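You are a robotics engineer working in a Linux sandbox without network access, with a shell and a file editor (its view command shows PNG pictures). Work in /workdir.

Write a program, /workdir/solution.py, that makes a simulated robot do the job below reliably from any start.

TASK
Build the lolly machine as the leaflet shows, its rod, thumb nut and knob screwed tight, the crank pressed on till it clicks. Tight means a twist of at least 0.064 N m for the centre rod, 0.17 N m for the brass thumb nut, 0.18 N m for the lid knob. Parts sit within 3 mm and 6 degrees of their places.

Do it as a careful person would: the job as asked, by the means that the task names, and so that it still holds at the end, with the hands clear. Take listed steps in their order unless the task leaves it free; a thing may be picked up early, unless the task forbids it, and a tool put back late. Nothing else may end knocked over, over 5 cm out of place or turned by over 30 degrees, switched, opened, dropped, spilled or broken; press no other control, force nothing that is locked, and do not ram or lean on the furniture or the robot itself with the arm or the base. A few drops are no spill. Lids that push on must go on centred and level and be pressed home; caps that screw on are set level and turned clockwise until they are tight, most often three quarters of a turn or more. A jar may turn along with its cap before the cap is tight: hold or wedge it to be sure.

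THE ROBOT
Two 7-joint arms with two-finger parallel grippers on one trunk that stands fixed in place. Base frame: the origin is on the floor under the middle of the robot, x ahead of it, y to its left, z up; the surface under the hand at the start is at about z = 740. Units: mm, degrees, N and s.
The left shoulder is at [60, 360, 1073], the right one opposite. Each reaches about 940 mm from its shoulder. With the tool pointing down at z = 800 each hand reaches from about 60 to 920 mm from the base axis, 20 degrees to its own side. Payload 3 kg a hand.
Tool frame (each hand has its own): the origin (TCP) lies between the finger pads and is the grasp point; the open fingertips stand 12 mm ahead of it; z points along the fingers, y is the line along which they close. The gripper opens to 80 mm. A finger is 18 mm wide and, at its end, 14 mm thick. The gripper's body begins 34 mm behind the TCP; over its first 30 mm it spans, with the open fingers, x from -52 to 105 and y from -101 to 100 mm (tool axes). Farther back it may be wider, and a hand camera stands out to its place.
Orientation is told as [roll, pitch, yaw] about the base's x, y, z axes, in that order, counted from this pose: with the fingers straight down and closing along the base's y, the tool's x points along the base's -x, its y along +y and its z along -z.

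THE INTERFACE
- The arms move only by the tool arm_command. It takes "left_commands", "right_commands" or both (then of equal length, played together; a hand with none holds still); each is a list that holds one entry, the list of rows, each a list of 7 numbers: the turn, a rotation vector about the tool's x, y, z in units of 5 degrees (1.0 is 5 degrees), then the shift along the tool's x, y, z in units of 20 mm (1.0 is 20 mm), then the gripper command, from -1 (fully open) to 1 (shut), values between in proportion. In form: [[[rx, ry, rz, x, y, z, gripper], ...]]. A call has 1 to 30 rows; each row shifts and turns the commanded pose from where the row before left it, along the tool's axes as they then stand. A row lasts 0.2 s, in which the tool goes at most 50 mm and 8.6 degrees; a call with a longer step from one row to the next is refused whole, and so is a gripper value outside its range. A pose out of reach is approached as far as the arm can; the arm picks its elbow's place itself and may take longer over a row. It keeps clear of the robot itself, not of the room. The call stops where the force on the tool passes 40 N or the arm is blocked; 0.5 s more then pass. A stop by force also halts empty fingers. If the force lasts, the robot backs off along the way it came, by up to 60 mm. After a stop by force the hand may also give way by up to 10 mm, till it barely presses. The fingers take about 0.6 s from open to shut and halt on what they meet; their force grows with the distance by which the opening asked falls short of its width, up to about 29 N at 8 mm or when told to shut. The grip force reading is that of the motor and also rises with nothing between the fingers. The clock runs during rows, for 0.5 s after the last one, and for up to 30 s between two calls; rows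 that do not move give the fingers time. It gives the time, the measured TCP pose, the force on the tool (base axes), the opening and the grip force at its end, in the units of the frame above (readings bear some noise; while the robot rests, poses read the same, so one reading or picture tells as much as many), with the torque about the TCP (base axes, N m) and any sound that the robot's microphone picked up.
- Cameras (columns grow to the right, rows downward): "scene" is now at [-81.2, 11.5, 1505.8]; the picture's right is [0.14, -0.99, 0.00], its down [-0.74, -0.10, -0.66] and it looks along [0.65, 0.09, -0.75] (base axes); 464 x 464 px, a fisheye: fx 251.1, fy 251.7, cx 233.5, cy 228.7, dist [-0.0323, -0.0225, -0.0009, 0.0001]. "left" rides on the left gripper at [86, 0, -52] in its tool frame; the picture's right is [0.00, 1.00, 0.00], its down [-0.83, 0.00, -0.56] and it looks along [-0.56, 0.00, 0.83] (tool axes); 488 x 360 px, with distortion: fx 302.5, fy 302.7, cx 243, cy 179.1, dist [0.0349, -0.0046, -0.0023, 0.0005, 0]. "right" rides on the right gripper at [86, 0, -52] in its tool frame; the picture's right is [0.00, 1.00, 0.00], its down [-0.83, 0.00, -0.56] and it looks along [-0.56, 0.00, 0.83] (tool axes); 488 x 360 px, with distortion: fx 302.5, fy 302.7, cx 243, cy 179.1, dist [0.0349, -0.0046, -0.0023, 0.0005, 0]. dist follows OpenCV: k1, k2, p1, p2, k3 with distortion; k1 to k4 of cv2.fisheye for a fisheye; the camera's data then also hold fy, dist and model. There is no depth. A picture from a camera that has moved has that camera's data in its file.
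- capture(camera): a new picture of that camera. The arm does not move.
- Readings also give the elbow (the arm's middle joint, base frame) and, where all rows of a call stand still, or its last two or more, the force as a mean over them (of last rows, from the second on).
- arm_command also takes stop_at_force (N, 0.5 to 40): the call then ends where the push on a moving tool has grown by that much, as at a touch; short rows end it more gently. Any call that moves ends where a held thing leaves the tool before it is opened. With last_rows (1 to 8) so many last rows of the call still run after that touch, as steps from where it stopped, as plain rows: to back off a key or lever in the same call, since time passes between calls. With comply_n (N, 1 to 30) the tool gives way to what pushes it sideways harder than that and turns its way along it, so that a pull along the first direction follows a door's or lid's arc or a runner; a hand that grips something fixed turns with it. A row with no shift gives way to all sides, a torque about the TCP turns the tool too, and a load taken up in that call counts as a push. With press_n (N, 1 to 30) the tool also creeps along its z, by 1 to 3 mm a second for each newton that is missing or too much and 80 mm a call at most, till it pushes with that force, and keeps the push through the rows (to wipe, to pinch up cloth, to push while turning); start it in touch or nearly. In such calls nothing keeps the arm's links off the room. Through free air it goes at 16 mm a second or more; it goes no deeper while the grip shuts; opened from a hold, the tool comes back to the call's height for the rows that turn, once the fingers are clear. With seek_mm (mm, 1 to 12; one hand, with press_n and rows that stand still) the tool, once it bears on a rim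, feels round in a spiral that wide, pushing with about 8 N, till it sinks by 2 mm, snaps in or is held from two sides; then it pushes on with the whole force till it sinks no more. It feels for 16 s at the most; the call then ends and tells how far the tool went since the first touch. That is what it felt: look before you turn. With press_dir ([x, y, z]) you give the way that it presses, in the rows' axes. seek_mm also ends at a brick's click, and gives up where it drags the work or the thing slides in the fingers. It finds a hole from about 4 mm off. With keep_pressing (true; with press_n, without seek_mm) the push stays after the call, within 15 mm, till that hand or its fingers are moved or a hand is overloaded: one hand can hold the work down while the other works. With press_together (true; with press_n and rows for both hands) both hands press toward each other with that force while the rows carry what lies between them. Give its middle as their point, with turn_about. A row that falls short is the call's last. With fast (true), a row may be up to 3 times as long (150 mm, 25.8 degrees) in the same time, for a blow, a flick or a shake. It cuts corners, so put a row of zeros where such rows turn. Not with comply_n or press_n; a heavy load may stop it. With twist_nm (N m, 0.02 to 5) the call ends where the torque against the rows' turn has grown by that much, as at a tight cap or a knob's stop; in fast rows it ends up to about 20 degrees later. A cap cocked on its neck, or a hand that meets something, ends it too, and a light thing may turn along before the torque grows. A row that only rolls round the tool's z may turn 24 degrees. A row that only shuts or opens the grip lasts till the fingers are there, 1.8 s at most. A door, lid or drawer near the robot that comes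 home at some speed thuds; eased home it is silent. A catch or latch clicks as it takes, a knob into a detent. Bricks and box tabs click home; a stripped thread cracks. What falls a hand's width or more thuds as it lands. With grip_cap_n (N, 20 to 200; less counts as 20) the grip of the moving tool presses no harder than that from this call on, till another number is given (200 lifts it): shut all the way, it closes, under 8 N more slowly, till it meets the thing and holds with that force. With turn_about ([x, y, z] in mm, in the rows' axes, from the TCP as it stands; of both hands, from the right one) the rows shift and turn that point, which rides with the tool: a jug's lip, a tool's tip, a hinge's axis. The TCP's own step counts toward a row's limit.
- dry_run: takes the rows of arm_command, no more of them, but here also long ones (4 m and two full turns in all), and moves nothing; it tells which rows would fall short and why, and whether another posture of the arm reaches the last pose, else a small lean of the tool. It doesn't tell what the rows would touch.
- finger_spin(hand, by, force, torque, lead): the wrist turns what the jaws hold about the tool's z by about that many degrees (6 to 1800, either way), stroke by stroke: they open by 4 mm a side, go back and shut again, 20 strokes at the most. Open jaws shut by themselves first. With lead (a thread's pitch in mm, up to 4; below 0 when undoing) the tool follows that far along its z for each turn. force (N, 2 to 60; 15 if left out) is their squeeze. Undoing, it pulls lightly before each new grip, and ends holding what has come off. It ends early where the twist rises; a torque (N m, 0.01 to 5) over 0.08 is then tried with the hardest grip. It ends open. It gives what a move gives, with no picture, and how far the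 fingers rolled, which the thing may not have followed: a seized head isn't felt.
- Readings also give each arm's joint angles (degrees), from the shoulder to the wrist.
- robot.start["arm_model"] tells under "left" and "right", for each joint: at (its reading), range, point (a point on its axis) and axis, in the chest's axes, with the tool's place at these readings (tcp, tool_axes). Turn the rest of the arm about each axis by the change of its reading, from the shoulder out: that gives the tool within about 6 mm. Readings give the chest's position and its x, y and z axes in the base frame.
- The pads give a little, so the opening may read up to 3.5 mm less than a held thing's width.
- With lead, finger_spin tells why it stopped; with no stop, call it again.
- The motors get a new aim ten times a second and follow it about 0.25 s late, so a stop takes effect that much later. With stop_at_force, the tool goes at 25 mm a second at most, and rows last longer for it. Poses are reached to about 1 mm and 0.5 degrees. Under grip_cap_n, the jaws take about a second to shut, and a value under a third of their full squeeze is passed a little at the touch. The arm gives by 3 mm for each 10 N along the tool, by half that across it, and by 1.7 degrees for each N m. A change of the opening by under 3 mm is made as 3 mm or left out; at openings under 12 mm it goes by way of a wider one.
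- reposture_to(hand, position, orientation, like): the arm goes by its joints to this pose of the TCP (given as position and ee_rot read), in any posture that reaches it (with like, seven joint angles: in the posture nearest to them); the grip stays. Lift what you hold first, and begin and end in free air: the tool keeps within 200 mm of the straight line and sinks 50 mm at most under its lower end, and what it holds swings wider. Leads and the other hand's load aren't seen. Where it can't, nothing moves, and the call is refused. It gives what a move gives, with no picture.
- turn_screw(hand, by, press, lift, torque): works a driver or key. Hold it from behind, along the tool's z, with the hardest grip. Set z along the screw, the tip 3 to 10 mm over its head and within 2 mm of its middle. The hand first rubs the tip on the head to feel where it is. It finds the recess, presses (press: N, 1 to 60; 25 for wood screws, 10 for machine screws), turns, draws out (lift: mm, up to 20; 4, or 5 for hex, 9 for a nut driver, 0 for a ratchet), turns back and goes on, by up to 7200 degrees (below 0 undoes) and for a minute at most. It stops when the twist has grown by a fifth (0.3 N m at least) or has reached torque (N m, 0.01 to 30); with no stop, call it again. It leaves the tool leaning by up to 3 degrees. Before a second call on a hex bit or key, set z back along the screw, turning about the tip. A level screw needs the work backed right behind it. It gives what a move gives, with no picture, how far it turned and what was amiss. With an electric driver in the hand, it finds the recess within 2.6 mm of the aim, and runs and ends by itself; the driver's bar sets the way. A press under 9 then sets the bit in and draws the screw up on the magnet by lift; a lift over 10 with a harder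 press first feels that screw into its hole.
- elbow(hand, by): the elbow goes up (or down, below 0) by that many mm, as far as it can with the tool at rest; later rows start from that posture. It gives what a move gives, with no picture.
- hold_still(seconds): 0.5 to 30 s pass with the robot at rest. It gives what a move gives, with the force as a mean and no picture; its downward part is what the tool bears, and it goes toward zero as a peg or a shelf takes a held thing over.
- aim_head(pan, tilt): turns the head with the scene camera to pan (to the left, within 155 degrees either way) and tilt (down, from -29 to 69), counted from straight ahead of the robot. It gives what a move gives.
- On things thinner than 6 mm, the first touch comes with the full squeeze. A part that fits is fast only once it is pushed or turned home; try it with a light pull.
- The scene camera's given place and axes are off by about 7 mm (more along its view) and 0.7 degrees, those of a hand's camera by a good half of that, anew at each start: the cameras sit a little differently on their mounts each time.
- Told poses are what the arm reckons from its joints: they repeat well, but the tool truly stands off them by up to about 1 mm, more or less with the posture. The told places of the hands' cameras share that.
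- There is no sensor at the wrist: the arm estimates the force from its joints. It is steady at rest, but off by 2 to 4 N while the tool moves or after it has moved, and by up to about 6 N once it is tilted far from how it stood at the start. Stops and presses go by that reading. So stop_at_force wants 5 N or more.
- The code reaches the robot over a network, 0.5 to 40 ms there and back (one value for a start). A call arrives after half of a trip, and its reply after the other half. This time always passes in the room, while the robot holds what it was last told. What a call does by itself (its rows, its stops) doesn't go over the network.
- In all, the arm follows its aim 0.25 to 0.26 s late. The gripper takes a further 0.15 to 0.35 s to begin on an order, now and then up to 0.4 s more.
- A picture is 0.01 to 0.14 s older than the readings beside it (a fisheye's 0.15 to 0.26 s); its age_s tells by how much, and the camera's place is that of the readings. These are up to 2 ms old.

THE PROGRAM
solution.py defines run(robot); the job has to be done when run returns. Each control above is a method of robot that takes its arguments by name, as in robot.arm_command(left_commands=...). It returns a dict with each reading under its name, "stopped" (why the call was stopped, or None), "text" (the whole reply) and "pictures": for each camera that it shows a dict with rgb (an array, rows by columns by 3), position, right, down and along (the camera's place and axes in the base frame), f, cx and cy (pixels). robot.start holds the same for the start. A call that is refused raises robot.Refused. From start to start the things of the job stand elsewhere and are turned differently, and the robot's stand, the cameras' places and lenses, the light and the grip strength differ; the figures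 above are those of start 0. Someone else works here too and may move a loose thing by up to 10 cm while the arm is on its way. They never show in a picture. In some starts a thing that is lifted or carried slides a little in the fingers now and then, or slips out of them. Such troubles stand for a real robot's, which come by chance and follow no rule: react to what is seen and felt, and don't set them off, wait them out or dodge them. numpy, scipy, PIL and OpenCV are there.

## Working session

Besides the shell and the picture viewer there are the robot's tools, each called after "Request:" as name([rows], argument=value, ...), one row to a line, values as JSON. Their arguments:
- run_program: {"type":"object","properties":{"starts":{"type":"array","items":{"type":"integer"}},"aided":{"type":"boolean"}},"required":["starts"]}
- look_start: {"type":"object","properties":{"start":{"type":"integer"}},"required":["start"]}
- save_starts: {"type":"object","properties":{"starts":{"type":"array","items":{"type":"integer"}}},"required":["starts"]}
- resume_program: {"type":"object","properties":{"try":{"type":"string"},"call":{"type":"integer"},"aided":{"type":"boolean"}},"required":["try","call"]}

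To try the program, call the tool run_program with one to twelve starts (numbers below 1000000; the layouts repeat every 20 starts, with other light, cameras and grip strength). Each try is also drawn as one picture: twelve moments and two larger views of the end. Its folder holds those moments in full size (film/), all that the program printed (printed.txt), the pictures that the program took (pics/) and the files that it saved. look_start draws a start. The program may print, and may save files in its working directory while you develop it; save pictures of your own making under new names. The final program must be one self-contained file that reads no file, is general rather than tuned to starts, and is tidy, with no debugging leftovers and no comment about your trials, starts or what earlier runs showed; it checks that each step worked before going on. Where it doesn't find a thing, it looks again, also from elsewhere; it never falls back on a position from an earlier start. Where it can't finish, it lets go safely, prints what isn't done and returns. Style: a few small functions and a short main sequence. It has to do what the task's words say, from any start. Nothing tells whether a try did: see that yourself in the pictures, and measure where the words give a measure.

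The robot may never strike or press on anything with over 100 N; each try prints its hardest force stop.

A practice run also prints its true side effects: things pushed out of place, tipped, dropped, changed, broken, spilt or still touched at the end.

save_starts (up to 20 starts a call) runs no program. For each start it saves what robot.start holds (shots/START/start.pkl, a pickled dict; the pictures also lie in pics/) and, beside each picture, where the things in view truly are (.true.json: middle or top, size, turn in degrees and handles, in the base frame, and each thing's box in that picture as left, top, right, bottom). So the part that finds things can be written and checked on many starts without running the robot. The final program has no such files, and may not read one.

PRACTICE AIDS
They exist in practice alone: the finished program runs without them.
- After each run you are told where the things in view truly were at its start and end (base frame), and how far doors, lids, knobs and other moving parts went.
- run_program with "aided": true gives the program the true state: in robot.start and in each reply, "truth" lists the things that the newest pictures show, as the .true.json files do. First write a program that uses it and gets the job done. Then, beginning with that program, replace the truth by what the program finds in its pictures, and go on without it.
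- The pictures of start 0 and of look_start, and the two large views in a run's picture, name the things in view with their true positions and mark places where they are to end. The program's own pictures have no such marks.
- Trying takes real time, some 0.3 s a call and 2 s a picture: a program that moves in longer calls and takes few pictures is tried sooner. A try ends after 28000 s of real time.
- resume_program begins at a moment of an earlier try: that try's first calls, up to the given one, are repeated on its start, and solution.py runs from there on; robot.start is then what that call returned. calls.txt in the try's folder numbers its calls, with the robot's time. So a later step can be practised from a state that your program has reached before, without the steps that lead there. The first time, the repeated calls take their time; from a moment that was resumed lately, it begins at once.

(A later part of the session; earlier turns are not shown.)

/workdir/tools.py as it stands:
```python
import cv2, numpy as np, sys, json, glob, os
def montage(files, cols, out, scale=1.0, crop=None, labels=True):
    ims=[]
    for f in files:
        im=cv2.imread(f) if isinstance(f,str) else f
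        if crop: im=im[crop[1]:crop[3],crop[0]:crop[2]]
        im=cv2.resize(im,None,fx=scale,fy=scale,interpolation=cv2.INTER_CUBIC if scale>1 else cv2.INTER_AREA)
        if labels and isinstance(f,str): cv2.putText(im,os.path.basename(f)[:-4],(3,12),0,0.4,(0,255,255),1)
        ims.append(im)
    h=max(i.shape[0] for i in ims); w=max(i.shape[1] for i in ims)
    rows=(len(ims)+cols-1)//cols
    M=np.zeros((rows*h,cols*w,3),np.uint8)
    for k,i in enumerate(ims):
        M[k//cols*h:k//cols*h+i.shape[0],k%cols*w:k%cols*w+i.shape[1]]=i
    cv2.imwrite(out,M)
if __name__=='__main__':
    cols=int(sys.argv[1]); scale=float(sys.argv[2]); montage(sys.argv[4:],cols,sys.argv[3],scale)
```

View /workdir/tmp/m.png

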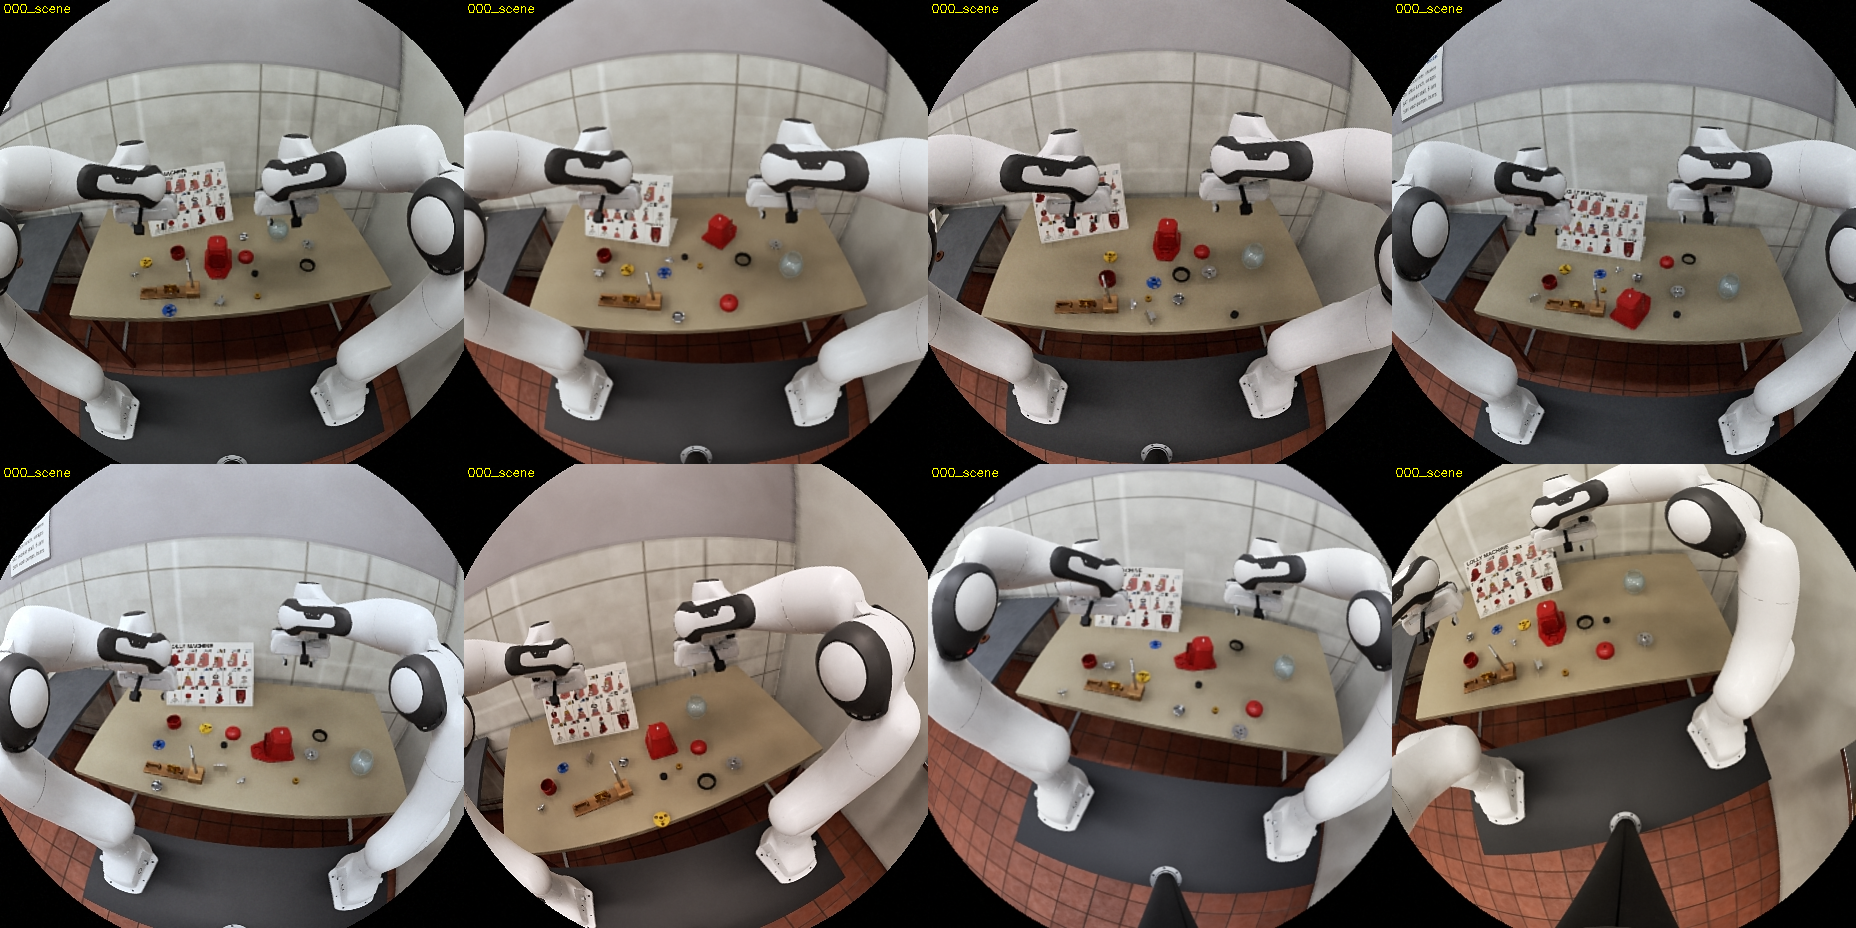

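```bash
cd /workdir; mkdir -p dev; cat > dev/base0.py <<'E'
import numpy as np, cv2, json, pickle, time
from scipy.spatial.transform import Rotation as Rot
R0=np.diag([-1.,1.,-1.])
def rpy(r=0,p=0,y=0): return Rot.from_euler('xyz',[r,p,y],degrees=True).as_matrix()@R0
CAM=np.array([86.,0,-52]); CAMR=np.array([[0,1,0],[-0.8275,0,-0.5615],[-0.5615,0,0.8275]]).T
class Bot:
    def __init__(s,robot):
        s.r=robot; s.last=robot.start; s.grip={'left':-1.,'right':-1.}
        for h in s.grip:
            if robot.start[h+'_grip_force']>5: s.grip[h]=1.
        s.n=0
    def pose(s,h): return np.array(s.last[h+'_position'],float), rpy(*s.last[h+'_ee_rot'])
    def upd(s,rep):
        s.last={**s.last,**rep}; return rep
    def rows(s,h,p,R,step=45,ang=8,g=None,frm=None):
        p0,Ra=frm or s.pose(h)
        if p is None: p=p0
        if R is None: R=Ra
        p=np.array(p,float)
        rv=Rot.from_matrix(Ra.T@R).as_rotvec(degrees=True)
        n=max(1,int(np.ceil(max(np.linalg.norm(p-p0)/step,np.linalg.norm(rv)/ang))))
        out=[];Rc=Ra
        for i in range(n):
            d=Rc.T@((p-p0)/n)
            out.append([*(rv/n/5),*(d/20),s.grip[h] if g is None else g])
            Rc=Rc@Rot.from_rotvec(rv/n,degrees=True).as_matrix()
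        return [[float(x) for x in r] for r in out]
    def cmd(s,h,rows,**kw):
        s.grip[h]=rows[-1][6]
        return s.upd(s.r.arm_command(**{h+'_commands':[rows]},**kw))
    def move(s,h,p=None,R=None,step=45,ang=8,g=None,**kw):
        rows=s.rows(h,p,R,step,ang,g)
        for i in range(0,len(rows),30):
            rep=s.cmd(h,rows[i:i+30],**kw)
            if rep['stopped']: print('STOP',h,rep['stopped']); break
        return rep
    def still(s,h,n=2,g=None,**kw):
        return s.cmd(h,[[0,0,0,0,0,0,s.grip[h] if g is None else g]]*n,**kw)
    def cap(s,c,name=None):
        rep=s.upd(s.r.capture(camera=c)); pic=rep['pictures'][c]
        if name:
            pickle.dump({'pic':pic,'truth':rep.get('truth'),'pose':s.pose(c) if c!='scene' else None},open(name+'.pkl','wb'))
            cv2.imwrite(name+'.png',pic['rgb'][:,:,::-1])
        return pic
    def look_pose(s,target,dist,elev,azim):
        """camera looks at target from dist, looking down by elev, heading azim"""
        R=Rot.from_euler('z',azim,degrees=True).as_matrix()@rpy(0,elev-55.84,0)
        along=R@CAMR[:,2]
        return np.array(target)-along*dist-R@CAM,R
E
cat > dev/e1.py <<'E'
def run(robot):
    b=Bot(robot)
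    print(robot.start.keys())
    t=time.time()
    b.move('right',[450,-350,1100])
    print(b.last['text'])
    c=np.array([843-30,173,873.])
    p,R=b.look_pose(c,340,25,0)
    print(p)
    b.move('left',[500,180,1050])
    rep=b.move('left',p,R); print(rep['text'], rep['pictures'].keys())
    b.cap('left','all')
    for i,dz in enumerate([70,0,-70]):
        for j,dy in enumerate([130,45,-45,-130]):
            p,R=b.look_pose(c+[dz*0.35,dy,dz],165,25,0)
            rep=b.move('left',p,R)
            print(p,rep['left_position'],rep['left_ee_rot'])
            b.cap('left',f'l{i}{j}')
E
cat dev/base0.py dev/e1.py > solution.py
```

```text
(no output)
```

Request:
run_program(starts=[16], aided=true)

```text
start 16: the program ran to its end; ended at 23 s after 28 calls; force stops 0; side effects: none; picture: runs/003_start16/film.png
truly, at the start (base frame, mm): lolly machine body middle [636.0, -106.0, 798.0], turned 93.0 degrees; catch dish middle [565.0, 58.0, 749.0], turned 53.0 degrees; chute plate middle [626.0, 203.0, 752.0], turned 162.0 degrees; coin mechanism middle [407.0, 157.0, 771.0], turned -77.0 degrees; feed bowl middle [508.0, 394.0, 757.0], turned 85.0 degrees; portion rotor middle [286.0, -28.0, 750.0], turned -33.0 degrees; rotor guard middle [608.0, 332.0, 749.0], turned 95.0 degrees; globe seat middle [383.0, -222.0, 748.0], turned -23.0 degrees; clear globe middle [742.0, -307.0, 790.0], turned -105.0 degrees; globe top plate middle [427.0, -350.0, 749.0], turned -139.0 degrees; domed lid middle [548.0, -249.0, 756.0], turned 158.0 degrees; crank handle middle [419.0, 434.0, 748.0], turned 128.0 degrees; centre rod middle [435.0, 76.0, 838.0], turned -77.0 degrees; brass thumb nut middle [483.0, -148.0, 747.0], turned 10.0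 degrees; lid knob middle [453.0, -80.0, 751.0], turned -150.0 degrees; lolly machine leaflet middle [843.0, 173.0, 873.0], turned -92.0 degrees
truly, at the end (base frame, mm): lolly machine body middle [636.0, -106.0, 798.0], turned 93.0 degrees; catch dish middle [565.0, 58.0, 749.0], turned 53.0 degrees; chute plate middle [626.0, 203.0, 752.0], turned 162.0 degrees; coin mechanism middle [407.0, 157.0, 771.0], turned -77.0 degrees; feed bowl middle [508.0, 394.0, 757.0], turned 85.0 degrees; portion rotor middle [286.0, -28.0, 750.0], turned -33.0 degrees; rotor guard middle [608.0, 332.0, 749.0], turned 95.0 degrees; globe seat middle [383.0, -222.0, 748.0], turned -23.0 degrees; clear globe middle [742.0, -307.0, 790.0], turned -105.0 degrees; globe top plate middle [427.0, -350.0, 749.0], turned -139.0 degrees; domed lid middle [548.0, -249.0, 756.0], turned 158.0 degrees; crank handle middle [419.0, 434.0, 748.0], turned 128.0 degrees; centre rod middle [435.0, 76.0, 838.0], turned -77.0 degrees; brass thumb nut middle [483.0, -148.0, 747.0], turned 10.0 degrees; lid knob middle [453.0, -80.0, 751.0], turned -150.0 degrees; lolly machine leaflet middle [843.0, 173.0, 873.0], turned -92.0 degrees
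ft_wrist_torque: [-0.01, 0.03, 0.0]
left_width: 80.1
left_grip_force: 0.0
left_joint angles: [11.0, 10.1, 4.5, 108.6, -0.9, 61.3, 15.9]
left_elbow: [193.0, 328.0, 1370.1]
right_position: [450.0, -350.5, 1098.9]
right_ee_rot: [0.1, -0.1, 0.0]
right_contact_force: [2.9, -2.1, -0.9]
right_wrist_torque: [0.34, 0.18, 0.13]
right_width: 80.1
right_grip_force: 0.0
right_joint angles: [2.5, -29.2, -1.0, 143.6, -0.4, 65.5, 1.7]
right_elbow: [-22.0, -365.0, 1389.0]
right joints allow a turn about the tool's z of: [170.0, -270.0]
chest position: [0.3, 0.0, 1073.3]
chest axes: [[1.0, 0.0, -0.0002], [0.0, 1.0, 0.0], [0.0002, 0.0, 1.0]]
head pan, tilt: [-19.4, 37.8]
[ 605.34950561  173.         1016.13910291]
clock: 4.7
left_position: [605.6, 172.7, 1017.0]
left_ee_rot: [0.2, -31.0, -0.2]
left_contact_force: [-0.3, -0.6, -1.5]
left_wrist_torque: [0.08, -0.17, 0.03]
left_width: 80.1
left_grip_force: 0.0
left_joint angles: [7.7, 0.4, 9.7, 136.5, -34.7, 16.0, 48.4]
left_elbow: [141.2, 335.2, 1388.1]
right_position: [450.1, -349.7, 1099.8]
right_ee_rot: [0.0, 0.0, 0.0]
right_contact_force: [1.3, -1.5, -1.3]
right_wrist_torque: [0.25, 0.02, 0.13]
right_width: 80.1
right_grip_force: 0.1
right_joint angles: [2.5, -29.1, -0.9, 143.4, -0.4, 65.8, 1.9]
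right_elbow: [-22.0, -365.0, 1389.0]
left joints allow a turn about the tool's z of: [250.0, -70.0]
chest position: [0.2, 0.0, 1073.3]
chest axes: [[1.0, -0.0001, -0.0001], [0.0001, 1.0, 0.0], [0.0001, 0.0, 1.0]]
head pan, tilt: [-19.4, 37.8] dict_keys([])
[ 788.45493428  303.         1012.17629429] [786.8, 303.1, 1010.9] [-0.2, -30.8, 0.0]
[ 788.45493428  218.         1012.17629429] [789.2, 218.2, 1011.8] [-0.1, -30.7, 0.1]
[ 788.45493428  128.         1012.17629429] [788.8, 129.1, 1012.1] [0.1, -30.8, 0.2]
[ 788.45493428   43.         1012.17629429] [788.1, 42.3, 1012.3] [0.1, -30.8, 0.2]
[763.95493428 303.         942.17629429] [765.5, 303.4, 941.2] [-0.2, -31.1, -0.1]
[763.95493428 218.         942.17629429] [763.7, 217.8, 941.4] [0.3, -30.6, -0.2]
[763.95493428 128.         942.17629429] [764.0, 128.5, 943.2] [0.0, -31.0, 0.1]
[763.95493428  43.         942.17629429] [763.9, 43.4, 942.8] [-0.2, -30.9, 0.0]
[739.45493428 303.         872.17629429] [739.8, 301.0, 872.4] [-0.1, -30.9, 0.0]
[739.45493428 218.         872.17629429] [739.1, 219.8, 871.4] [-0.2, -30.9, 0.0]
[739.45493428 128.         872.17629429] [739.6, 128.0, 872.0] [0.2, -30.5, -0.1]
[739.45493428  43.         872.17629429] [738.7, 42.6, 871.6] [0.0, -30.9, 0.0]
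```

```bash
cd /workdir; ls runs/003_start16 runs/003_start16/*/; cat runs/003_start16/calls.txt | head; head -30 runs/003_start16/printed.txt; python3 - <<'E'
import cv2,glob
from tools import *
d='runs/003_start16/'
ims=[cv2.rotate(cv2.imread(f),cv2.ROTATE_180) for f in [d+'all.png']]
montage(ims,1,'tmp/m.png',3)
for i in range(3):
    ims=[cv2.rotate(cv2.imread(d+f'l{i}{j}.png'),cv2.ROTATE_180) for j in range(4)]
    montage(ims,2,f'tmp/m{i}.png',2)
E
```

```text
runs/003_start16:
all.pkl
all.png
calls.txt
film
film.png
l00.pkl
l00.png
l01.pkl
l01.png
l02.pkl
l02.png
l03.pkl
l03.png
l10.pkl
l10.png
l11.pkl
l11.png
l12.pkl
l12.png
l13.pkl
l13.png
l20.pkl
l20.png
l21.pkl
l21.png
l22.pkl
l22.png
l23.pkl
l23.png
pics
printed.txt
solution.py

runs/003_start16/film/:
00_0s.png
01_0s.png
02_7s.png
03_7s.png
04_7s.png
05_12s.png
06_12s.png
07_18s.png
08_18s.png
09_18s.png
10_23s.png
11_23s.png

runs/003_start16/pics/:
000_left.json
000_left.png
000_right.json
000_right.png
000_scene.json
000_scene.png
004_left.json
004_left.png
007_left.json
007_left.png
009_left.json
009_left.png
011_left.json
011_left.png
013_left.json
013_left.png
016_left.json
016_left.png
018_left.json
018_left.png
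020_left.json
020_left.png
022_left.json
022_left.png
025_left.json
025_left.png
027_left.json
027_left.png
029_left.json
029_left.png
031_left.json
031_left.png
1 1.1 s arm_command
2 3.2 s arm_command
3 4.7 s arm_command
4 4.7 s capture
5 7.0 s arm_command
6 7.0 s capture
7 8.0 s arm_command
8 8.0 s capture
9 9.1 s arm_command
10 9.1 s capture
dict_keys(['stopped', 'text', 'clock', 'left_position', 'left_ee_rot', 'left_contact_force', 'left_wrist_torque', 'left_width', 'left_grip_force', 'left_joint angles', 'left_elbow', 'right_position', 'right_ee_rot', 'right_contact_force', 'right_wrist_torque', 'right_width', 'right_grip_force', 'right_joint angles', 'right_elbow', 'chest position', 'chest axes', 'head pan, tilt', 'truth', 'pictures', 'arm_model'])
clock: 1.1
left_position: [640.4, 202.0, 1050.7]
left_ee_rot: [0.0, 0.0, 0.0]
left_contact_force: [0.0, -0.3, -0.5]
left_wrist_torque: [-0.01, 0.03, 0.0]
left_width: 80.1
left_grip_force: 0.0
left_joint angles: [11.0, 10.1, 4.5, 108.6, -0.9, 61.3, 15.9]
left_elbow: [193.0, 328.0, 1370.1]
right_position: [450.0, -350.5, 1098.9]
right_ee_rot: [0.1, -0.1, 0.0]
right_contact_force: [2.9, -2.1, -0.9]
right_wrist_torque: [0.34, 0.18, 0.13]
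right_width: 80.1
right_grip_force: 0.0
right_joint angles: [2.5, -29.2, -1.0, 143.6, -0.4, 65.5, 1.7]
right_elbow: [-22.0, -365.0, 1389.0]
right joints allow a turn about the tool's z of: [170.0, -270.0]
chest position: [0.3, 0.0, 1073.3]
chest axes: [[1.0, 0.0, -0.0002], [0.0, 1.0, 0.0], [0.0002, 0.0, 1.0]]
head pan, tilt: [-19.4, 37.8]
[ 605.34950561  173.         1016.13910291]
clock: 4.7
left_position: [605.6, 172.7, 1017.0]
left_ee_rot: [0.2, -31.0, -0.2]
left_contact_force: [-0.3, -0.6, -1.5]
left_wrist_torque: [0.08, -0.17, 0.03]
left_width: 80.1
left_grip_force: 0.0
```

View /workdir/tmp/m.png

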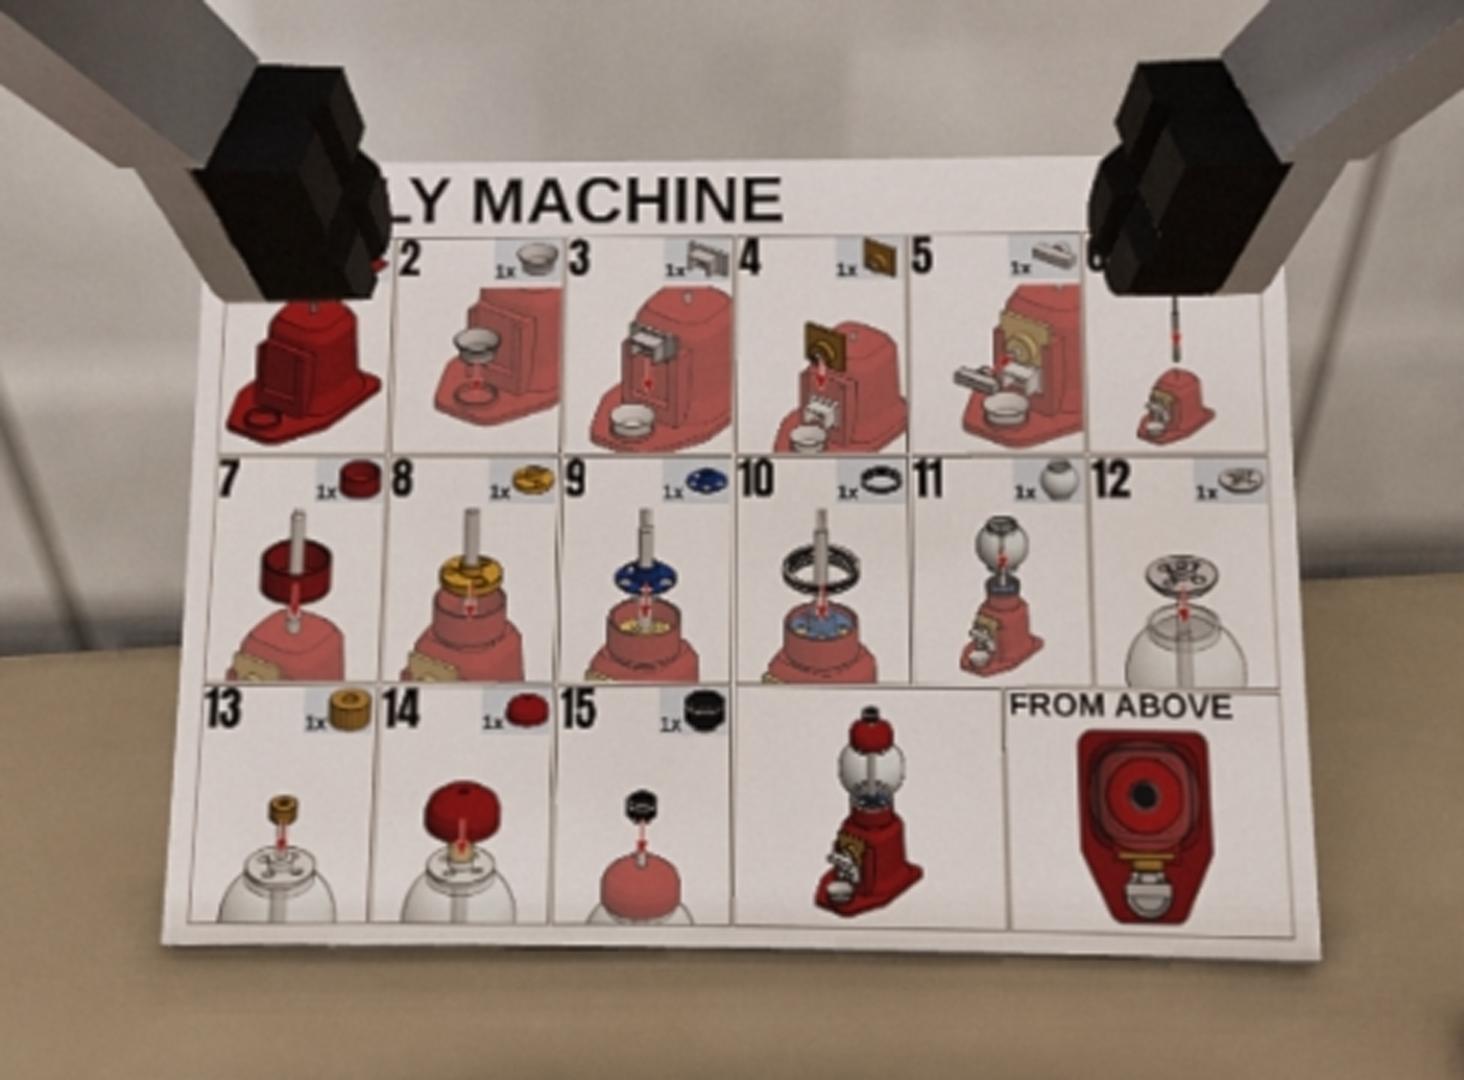

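View /workdir/tmp/m0.png

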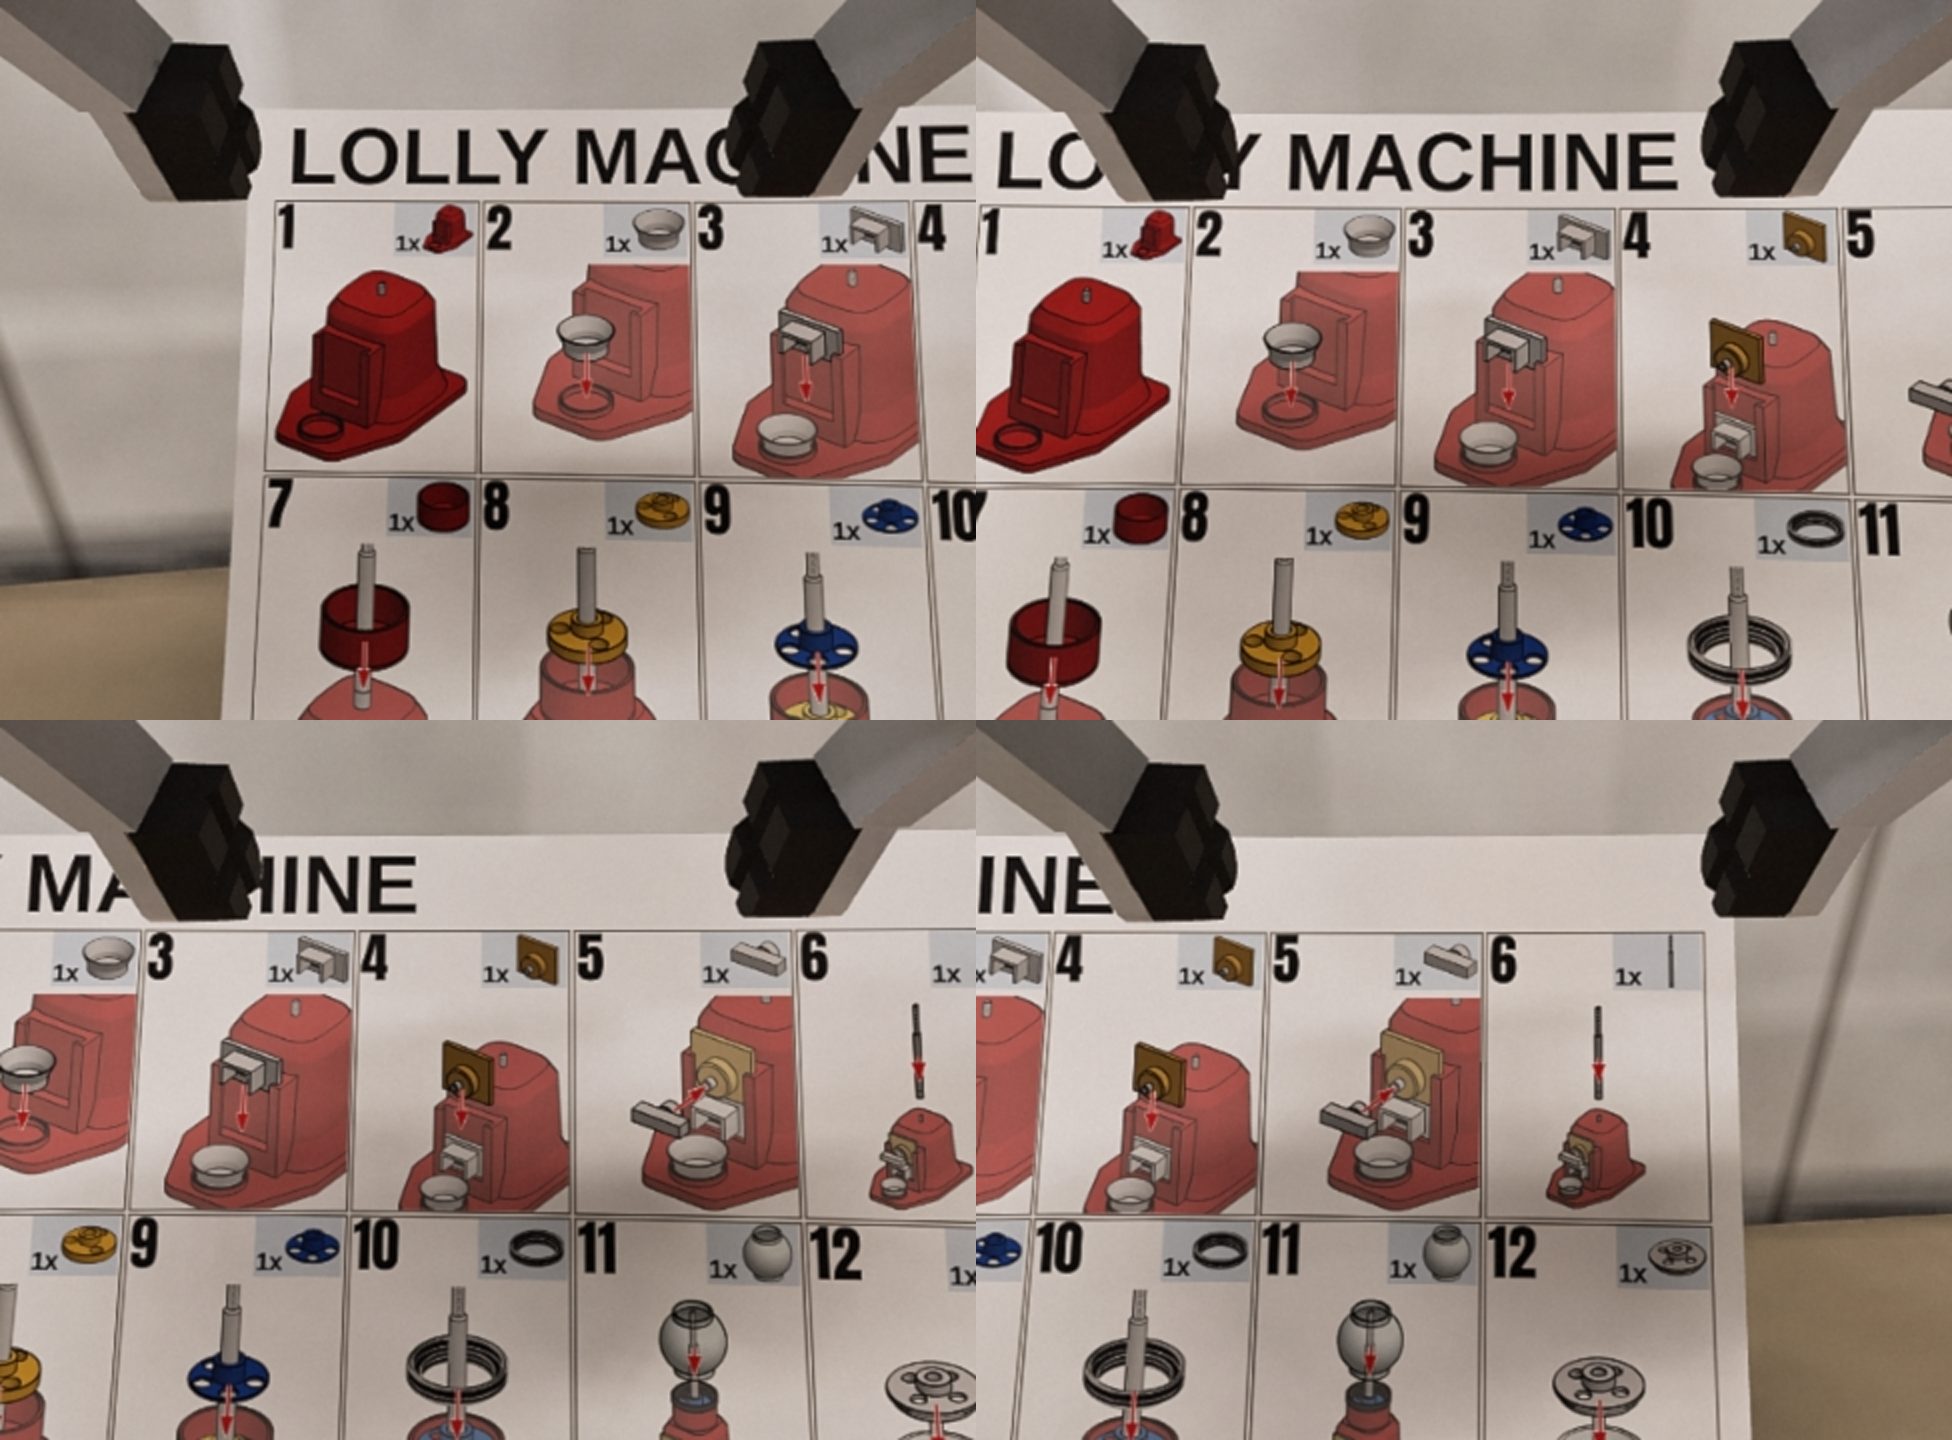

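```bash
cd /workdir; python3 - <<'E'
import cv2,glob
from tools import *
d='runs/003_start16/'
ims=[cv2.rotate(cv2.imread(d+f'l2{j}.png'),cv2.ROTATE_180)[20:300] for j in (0,3)]
montage(ims,1,f'tmp/m2.png',3)
E
```

```text
(no output)
```

View /workdir/tmp/m2.png

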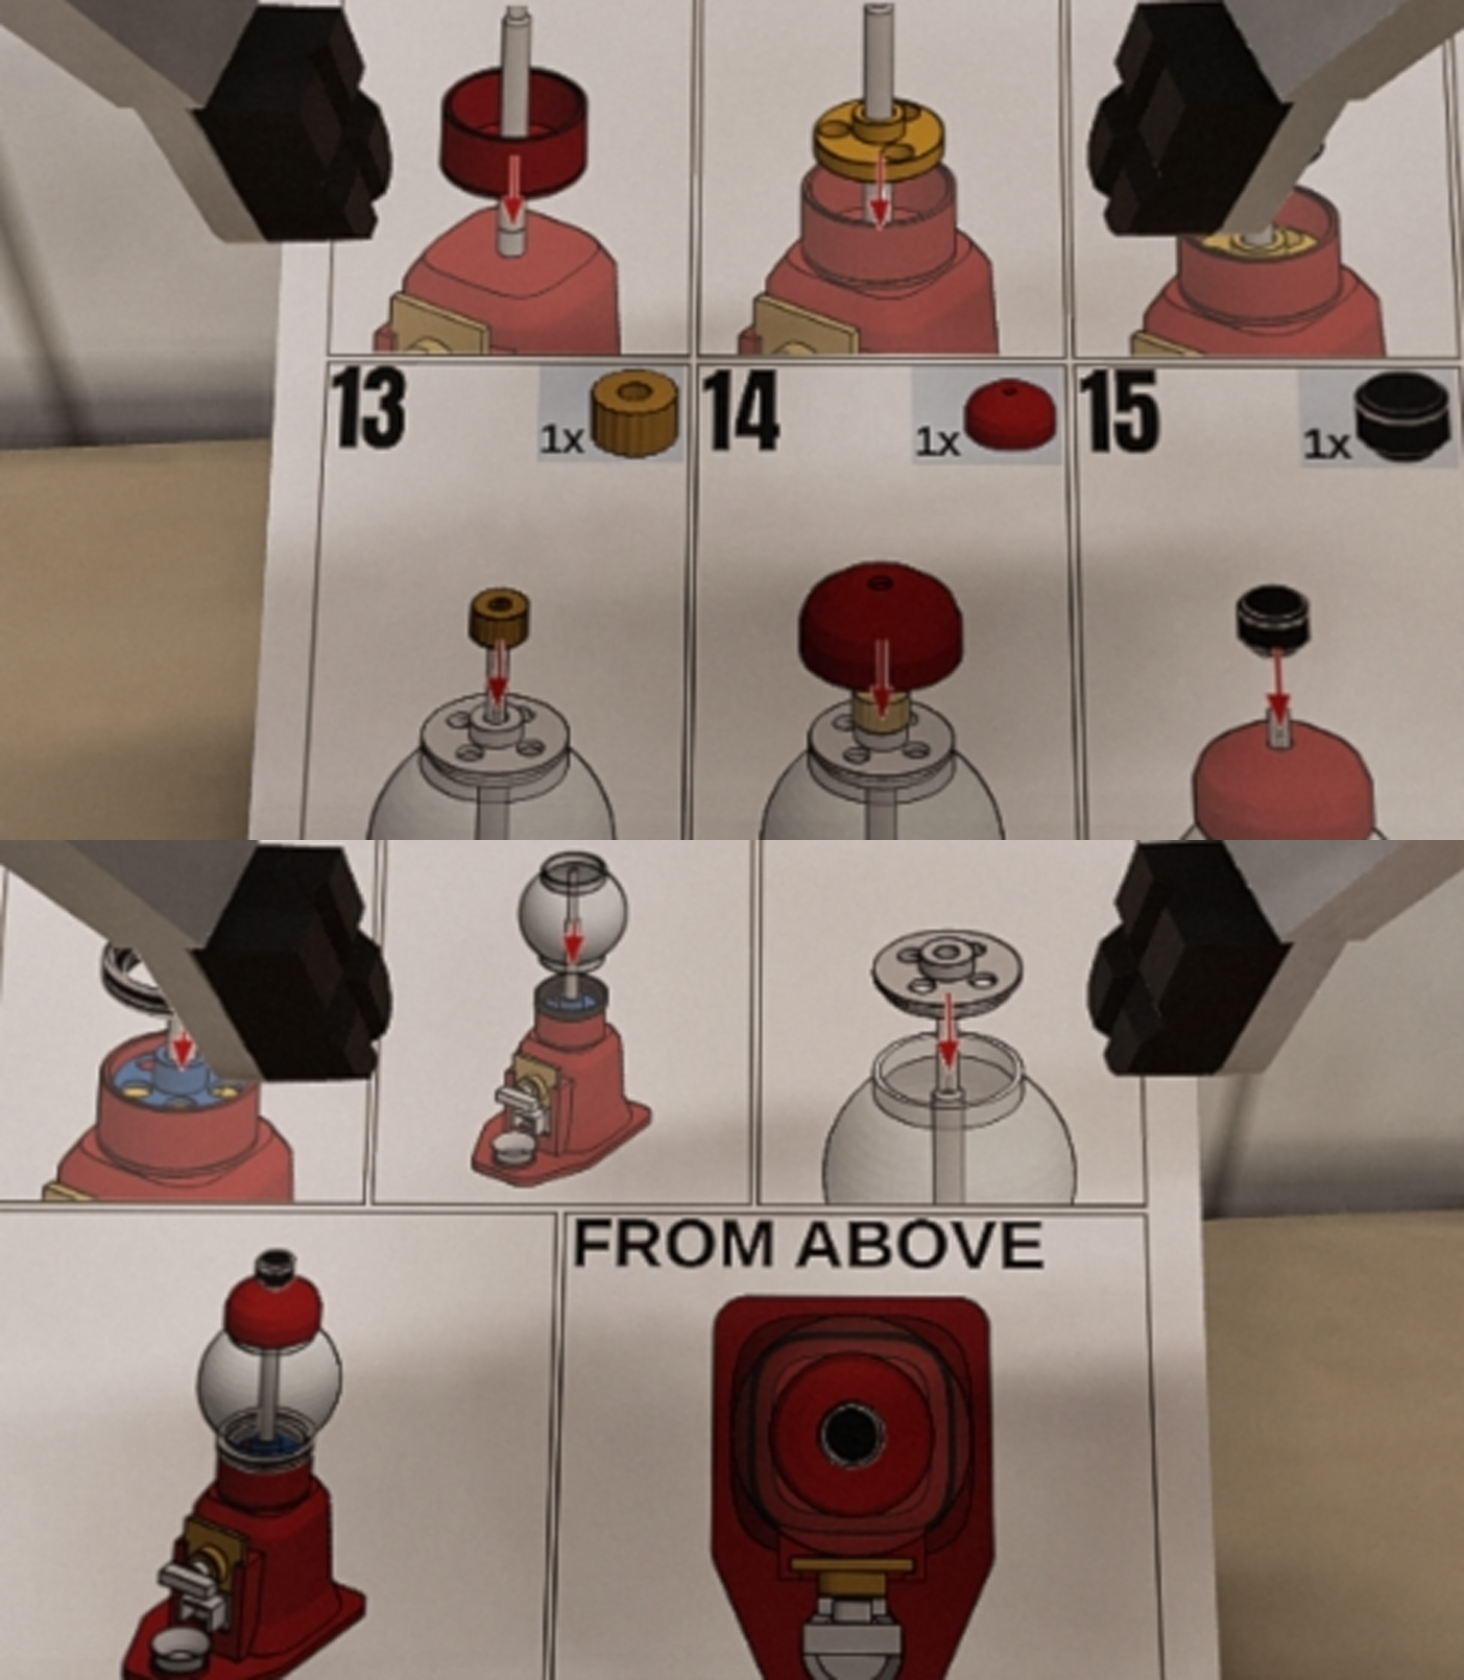

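View /workdir/runs/003_start16/film.png

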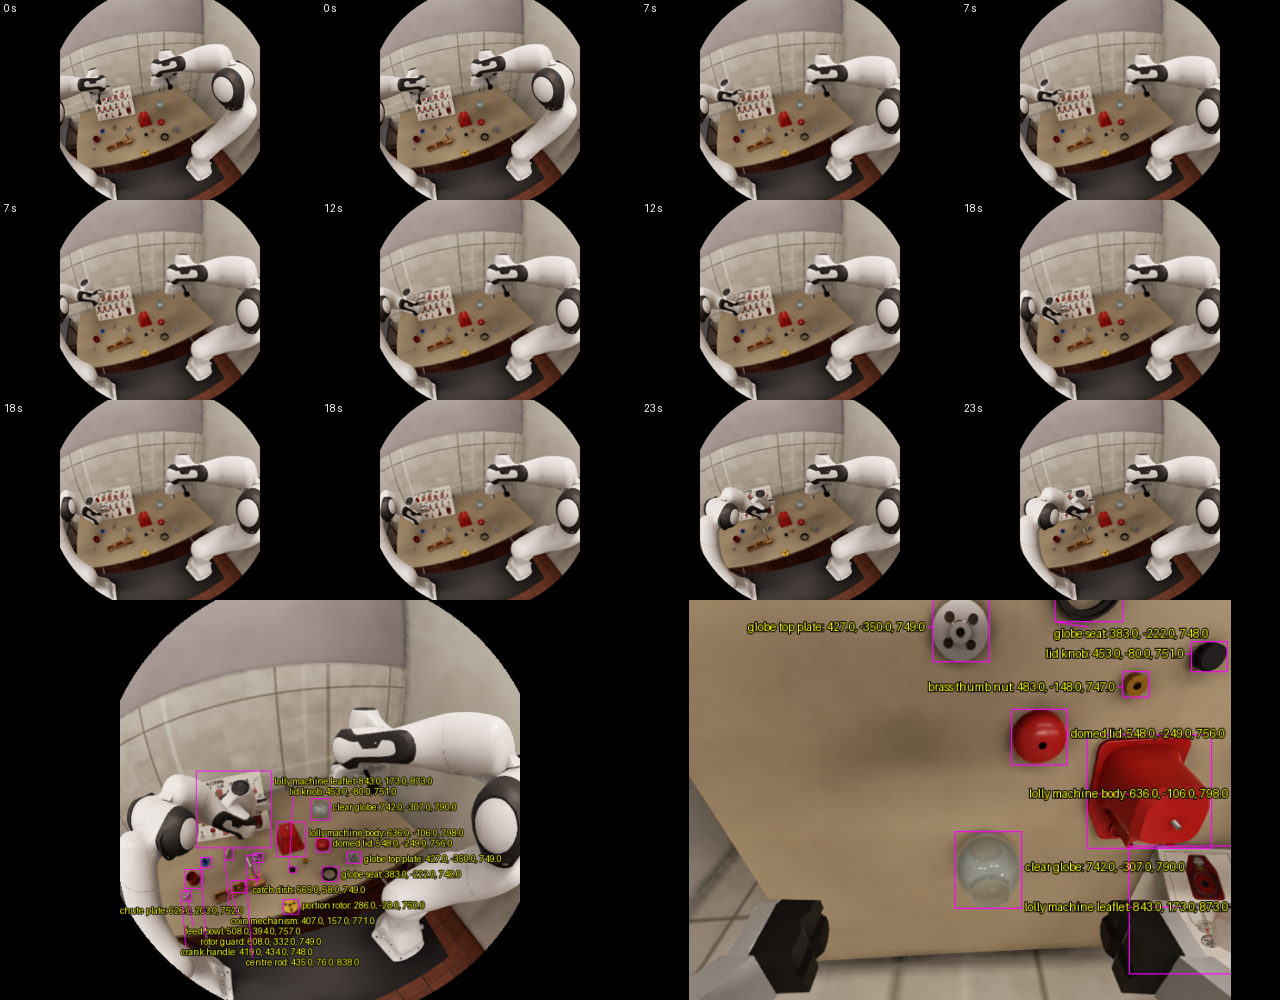

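```bash
cd /workdir; cat > dev/e2.py <<'E'
def run(robot):
    b=Bot(robot)
    T={t['name']:t for t in robot.start['truth']}
    P={'body':(476,20,800),'dish':(497,468,749),'chute':(622,211,752),'coin':(475,291,771),'bowl':(622,395,757),'rotor':(748,-17,750),'guard':(701,242,749),'seat':(387,-187,748),'globe':(507,-395,790),'plate':(617,-169,749),'lid':(372,-322,756),'crank':(641,-6,748),'rod':(480,205,890),'nut':(664,-86,747),'knob':(543,-134,751)}
    def view(h,name,c,dist,el,az):
        p,R=b.look_pose(c,dist,el,az)
        p0,_=b.pose(h)
        if np.linalg.norm(p0[:2]-p[:2])>1:
            b.move(h,[p0[0],p0[1],max(p0[2],980)])
            b.move(h,[p[0],p[1],max(p[2],980)],R)
        rep=b.move(h,p,R,step=25)
        b.still(h,2)
        print(name,el,az,np.round(p-b.pose(h)[0],1))
        b.cap(h,f'{name}_{el}_{az}')
    b.move('left',[400,450,1100])
    for n in ['seat','lid','plate','knob','nut','crank','rotor']:
        for el,az in [(90,0),(50,0),(35,60)]:
            if n in('knob','crank','rotor','nut') and el==35: az=80 if n!='knob' else 30
            if n=='crank' and el==50: az=50
            view('right',n,P[n],150,el,az)
    for el,az in [(90,0),(50,0),(25,0)]: view('right','globe',P['globe'],210,el,az)
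    for el,az,d in [(90,32,230),(60,32,220),(30,32,220),(15,32,220),(45,75,220),(25,122,220),(45,-10,230)]: view('right','body',P['body'],d,el,az)
    b.move('right',[b.pose('right')[0][0],b.pose('right')[0][1],1050])
    b.move('right',[400,-400,1100],rpy())
    for n in ['dish','bowl']:
        for el,az in [(90,0),(50,0),(35,-60)]: view('left',n,P[n],150,el,az)
    for el,az in [(90,0),(50,-60),(35,-90)]: view('left','guard',P['guard'],150,el,az)
    for el,az in [(90,0),(50,-60),(35,-90),(60,-140)]: view('left','chute',P['chute'],150,el,az)
    for el,az in [(90,0),(55,0),(30,0),(45,-90)]: view('left','coin',np.array(P['coin'])+[0,20,0],170,el,az)
    view('left','rod',[480,205,880],220,10,0)
    view('left','rodlow',[480,205,790],220,20,-10)
E
cat dev/base0.py dev/e2.py > solution.py
```

```text
(no output)
```

Request:
run_program(starts=[0], aided=true)

```text
start 0: the program ran to its end; ended at 319 s after 253 calls; force stops 0; side effects: none; picture: runs/004_start0/film.png
truly, at the start (base frame, mm): lolly machine body middle [476.0, 20.0, 798.0], turned -58.0 degrees; catch dish middle [497.0, 468.0, 749.0], turned -68.0 degrees; chute plate middle [622.0, 211.0, 752.0], turned 173.0 degrees; coin mechanism middle [475.0, 291.0, 771.0], turned -92.0 degrees; feed bowl middle [622.0, 395.0, 757.0], turned -34.0 degrees; portion rotor middle [748.0, -17.0, 750.0], turned 176.0 degrees; rotor guard middle [701.0, 242.0, 749.0], turned 65.0 degrees; globe seat middle [387.0, -187.0, 748.0], turned 73.0 degrees; clear globe middle [507.0, -395.0, 790.0], turned 104.0 degrees; globe top plate middle [617.0, -169.0, 749.0], turned -135.0 degrees; domed lid middle [372.0, -322.0, 756.0], turned 22.0 degrees; crank handle middle [641.0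, -6.0, 748.0], turned 41.0 degrees; centre rod middle [480.0, 205.0, 838.0], turned -92.0 degrees; brass thumb nut middle [664.0, -86.0, 747.0], turned 147.0 degrees; lid knob middle [543.0, -134.0, 751.0], turned 8.0 degrees; timber parts holder middle [483.0, 300.0, 757.0], turned -92.0 degrees
truly, at the end (base frame, mm): lolly machine body middle [476.0, 20.0, 798.0], turned -58.0 degrees; chute plate middle [622.0, 211.0, 752.0], turned 173.0 degrees; coin mechanism middle [475.0, 291.0, 771.0], turned -92.0 degrees; feed bowl middle [622.0, 395.0, 757.0], turned -34.0 degrees; portion rotor middle [748.0, -17.0, 750.0], turned 176.0 degrees; rotor guard middle [701.0, 242.0, 749.0], turned 65.0 degrees; globe seat middle [387.0, -187.0, 748.0], turned 73.0 degrees; clear globe middle [507.0, -395.0, 790.0], turned 104.0 degrees; globe top plate middle [617.0, -169.0, 749.0], turned -135.0 degrees; domed lid middle [372.0, -322.0, 756.0], turned 22.0 degrees; crank handle middle [641.0, -6.0, 748.0], turned 41.0 degrees; centre rod middle [480.0, 205.0, 838.0], turned -92.0 degrees; brass thumb nut middle [664.0, -86.0, 747.0], turned 147.0 degrees; lid knob middle [543.0, -134.0, 751.0], turned 8.0 degrees; timber parts holder middle [483.0, 300.0, 757.0], turned -92.0 degrees
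seat 90 0 [ 1.1  0.1 -0.1]
seat 50 0 [-0.4 -0.6 -0.4]
seat 35 60 [-0.2  0.6 -0.3]
lid 90 0 [-0.4 -0.4 -0.2]
lid 50 0 [1.1 0.  0.5]
lid 35 60 [  -0.6    0.  -127.6]
plate 90 0 [ 0.1 -1.1  0.2]
plate 50 0 [ 0.1  0.1 -0.9]
plate 35 60 [0.4 1.1 0.4]
knob 90 0 [-1.   0.7  0.4]
knob 50 0 [-0.5 -0.1 -1. ]
knob 35 30 [ 0.2 -0.4  0.1]
nut 90 0 [  29.4   11.  -166.9]
nut 50 0 [0.1 0.  0. ]
nut 35 80 [-0.6  0.2 -0.3]
crank 90 0 [   8.6   40.1 -171.9]
crank 50 50 [ 0.2 -0.2 -0.1]
crank 35 80 [-0.1  0.6 -0.3]
rotor 90 0 [  89.7    7.8 -171.6]
rotor 50 0 [  8.3   3.2 -66.4]
rotor 35 80 [-0.2  0.5  0. ]
globe 90 0 [-0.1  0.  -0.7]
globe 50 0 [-0.1  0.8 -0.3]
globe 25 0 [0.4 0.9 0.1]
body 90 32 [-1.6  1.1 -0.7]
body 60 32 [ 0.2  0.2 -0.2]
body 30 32 [ 0.1  0.1 -0.3]
body 15 32 [0.3 0.9 0.5]
body 45 75 [ 0.4  0.3 -0.1]
body 25 122 [ 0.3  1.  -0.2]
body 45 -10 [-0.3 -0.5 -0.1]
dish 90 0 [-0.1  0.2  0.2]
dish 50 0 [-0.1 -0.2 -0.1]
dish 35 -60 [-0.3 -0.2  0.8]
bowl 90 0 [ 1.3  0.2 -0.7]
bowl 50 0 [ 0.3 -1.  -1. ]
bowl 35 -60 [ 1.1 -0.7  0.4]
guard 90 0 [  6.8  -7.8 -87. ]
guard 50 -60 [-0.4 -0.3  0.5]
guard 35 -90 [ 0.9 -0.5  0.1]
chute 90 0 [-0.7  0.5 -0.5]
chute 50 -60 [-0.7  0.   0.1]
chute 35 -90 [-0.7  0.   0.4]
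chute 60 -140 [ 0.2 -0.5 -0.4]
coin 90 0 [ 0.3 -0.6  0.6]
coin 55 0 [ 0.4 -0.2 -0.4]
coin 30 0 [-0.1 -0.6  0.1]
coin 45 -90 [ 0.3 -0.   0.9]
rod 10 0 [ 0.1 -0.3  0.5]
rodlow 20 -10 [ 0.   0.5 -0.5]
```

```bash
cd /workdir
python3 - <<'E'
import cv2,glob
from tools import *
d='runs/004_start0/'
def L(n,c=None):
    im=cv2.rotate(cv2.imread(d+n+'.png'),cv2.ROTATE_180)
    if c: im=im[180-c:180+c,244-c:244+c].copy()
    cv2.putText(im,n,(3,12),0,0.4,(0,255,255),1)
    return im
montage([L(n) for n in ['body_90_32','body_60_32','body_30_32','body_15_32','body_45_75','body_25_122']],3,'tmp/m.png',1.3)
montage([L(n,80) for n in ['chute_90_0','chute_50_-60','chute_35_-90','chute_60_-140','crank_90_0','crank_50_50','crank_35_80','dish_90_0','dish_50_0','dish_35_-60']],4,'tmp/m1.png',2.6)
E
```

```text
(no output)
```

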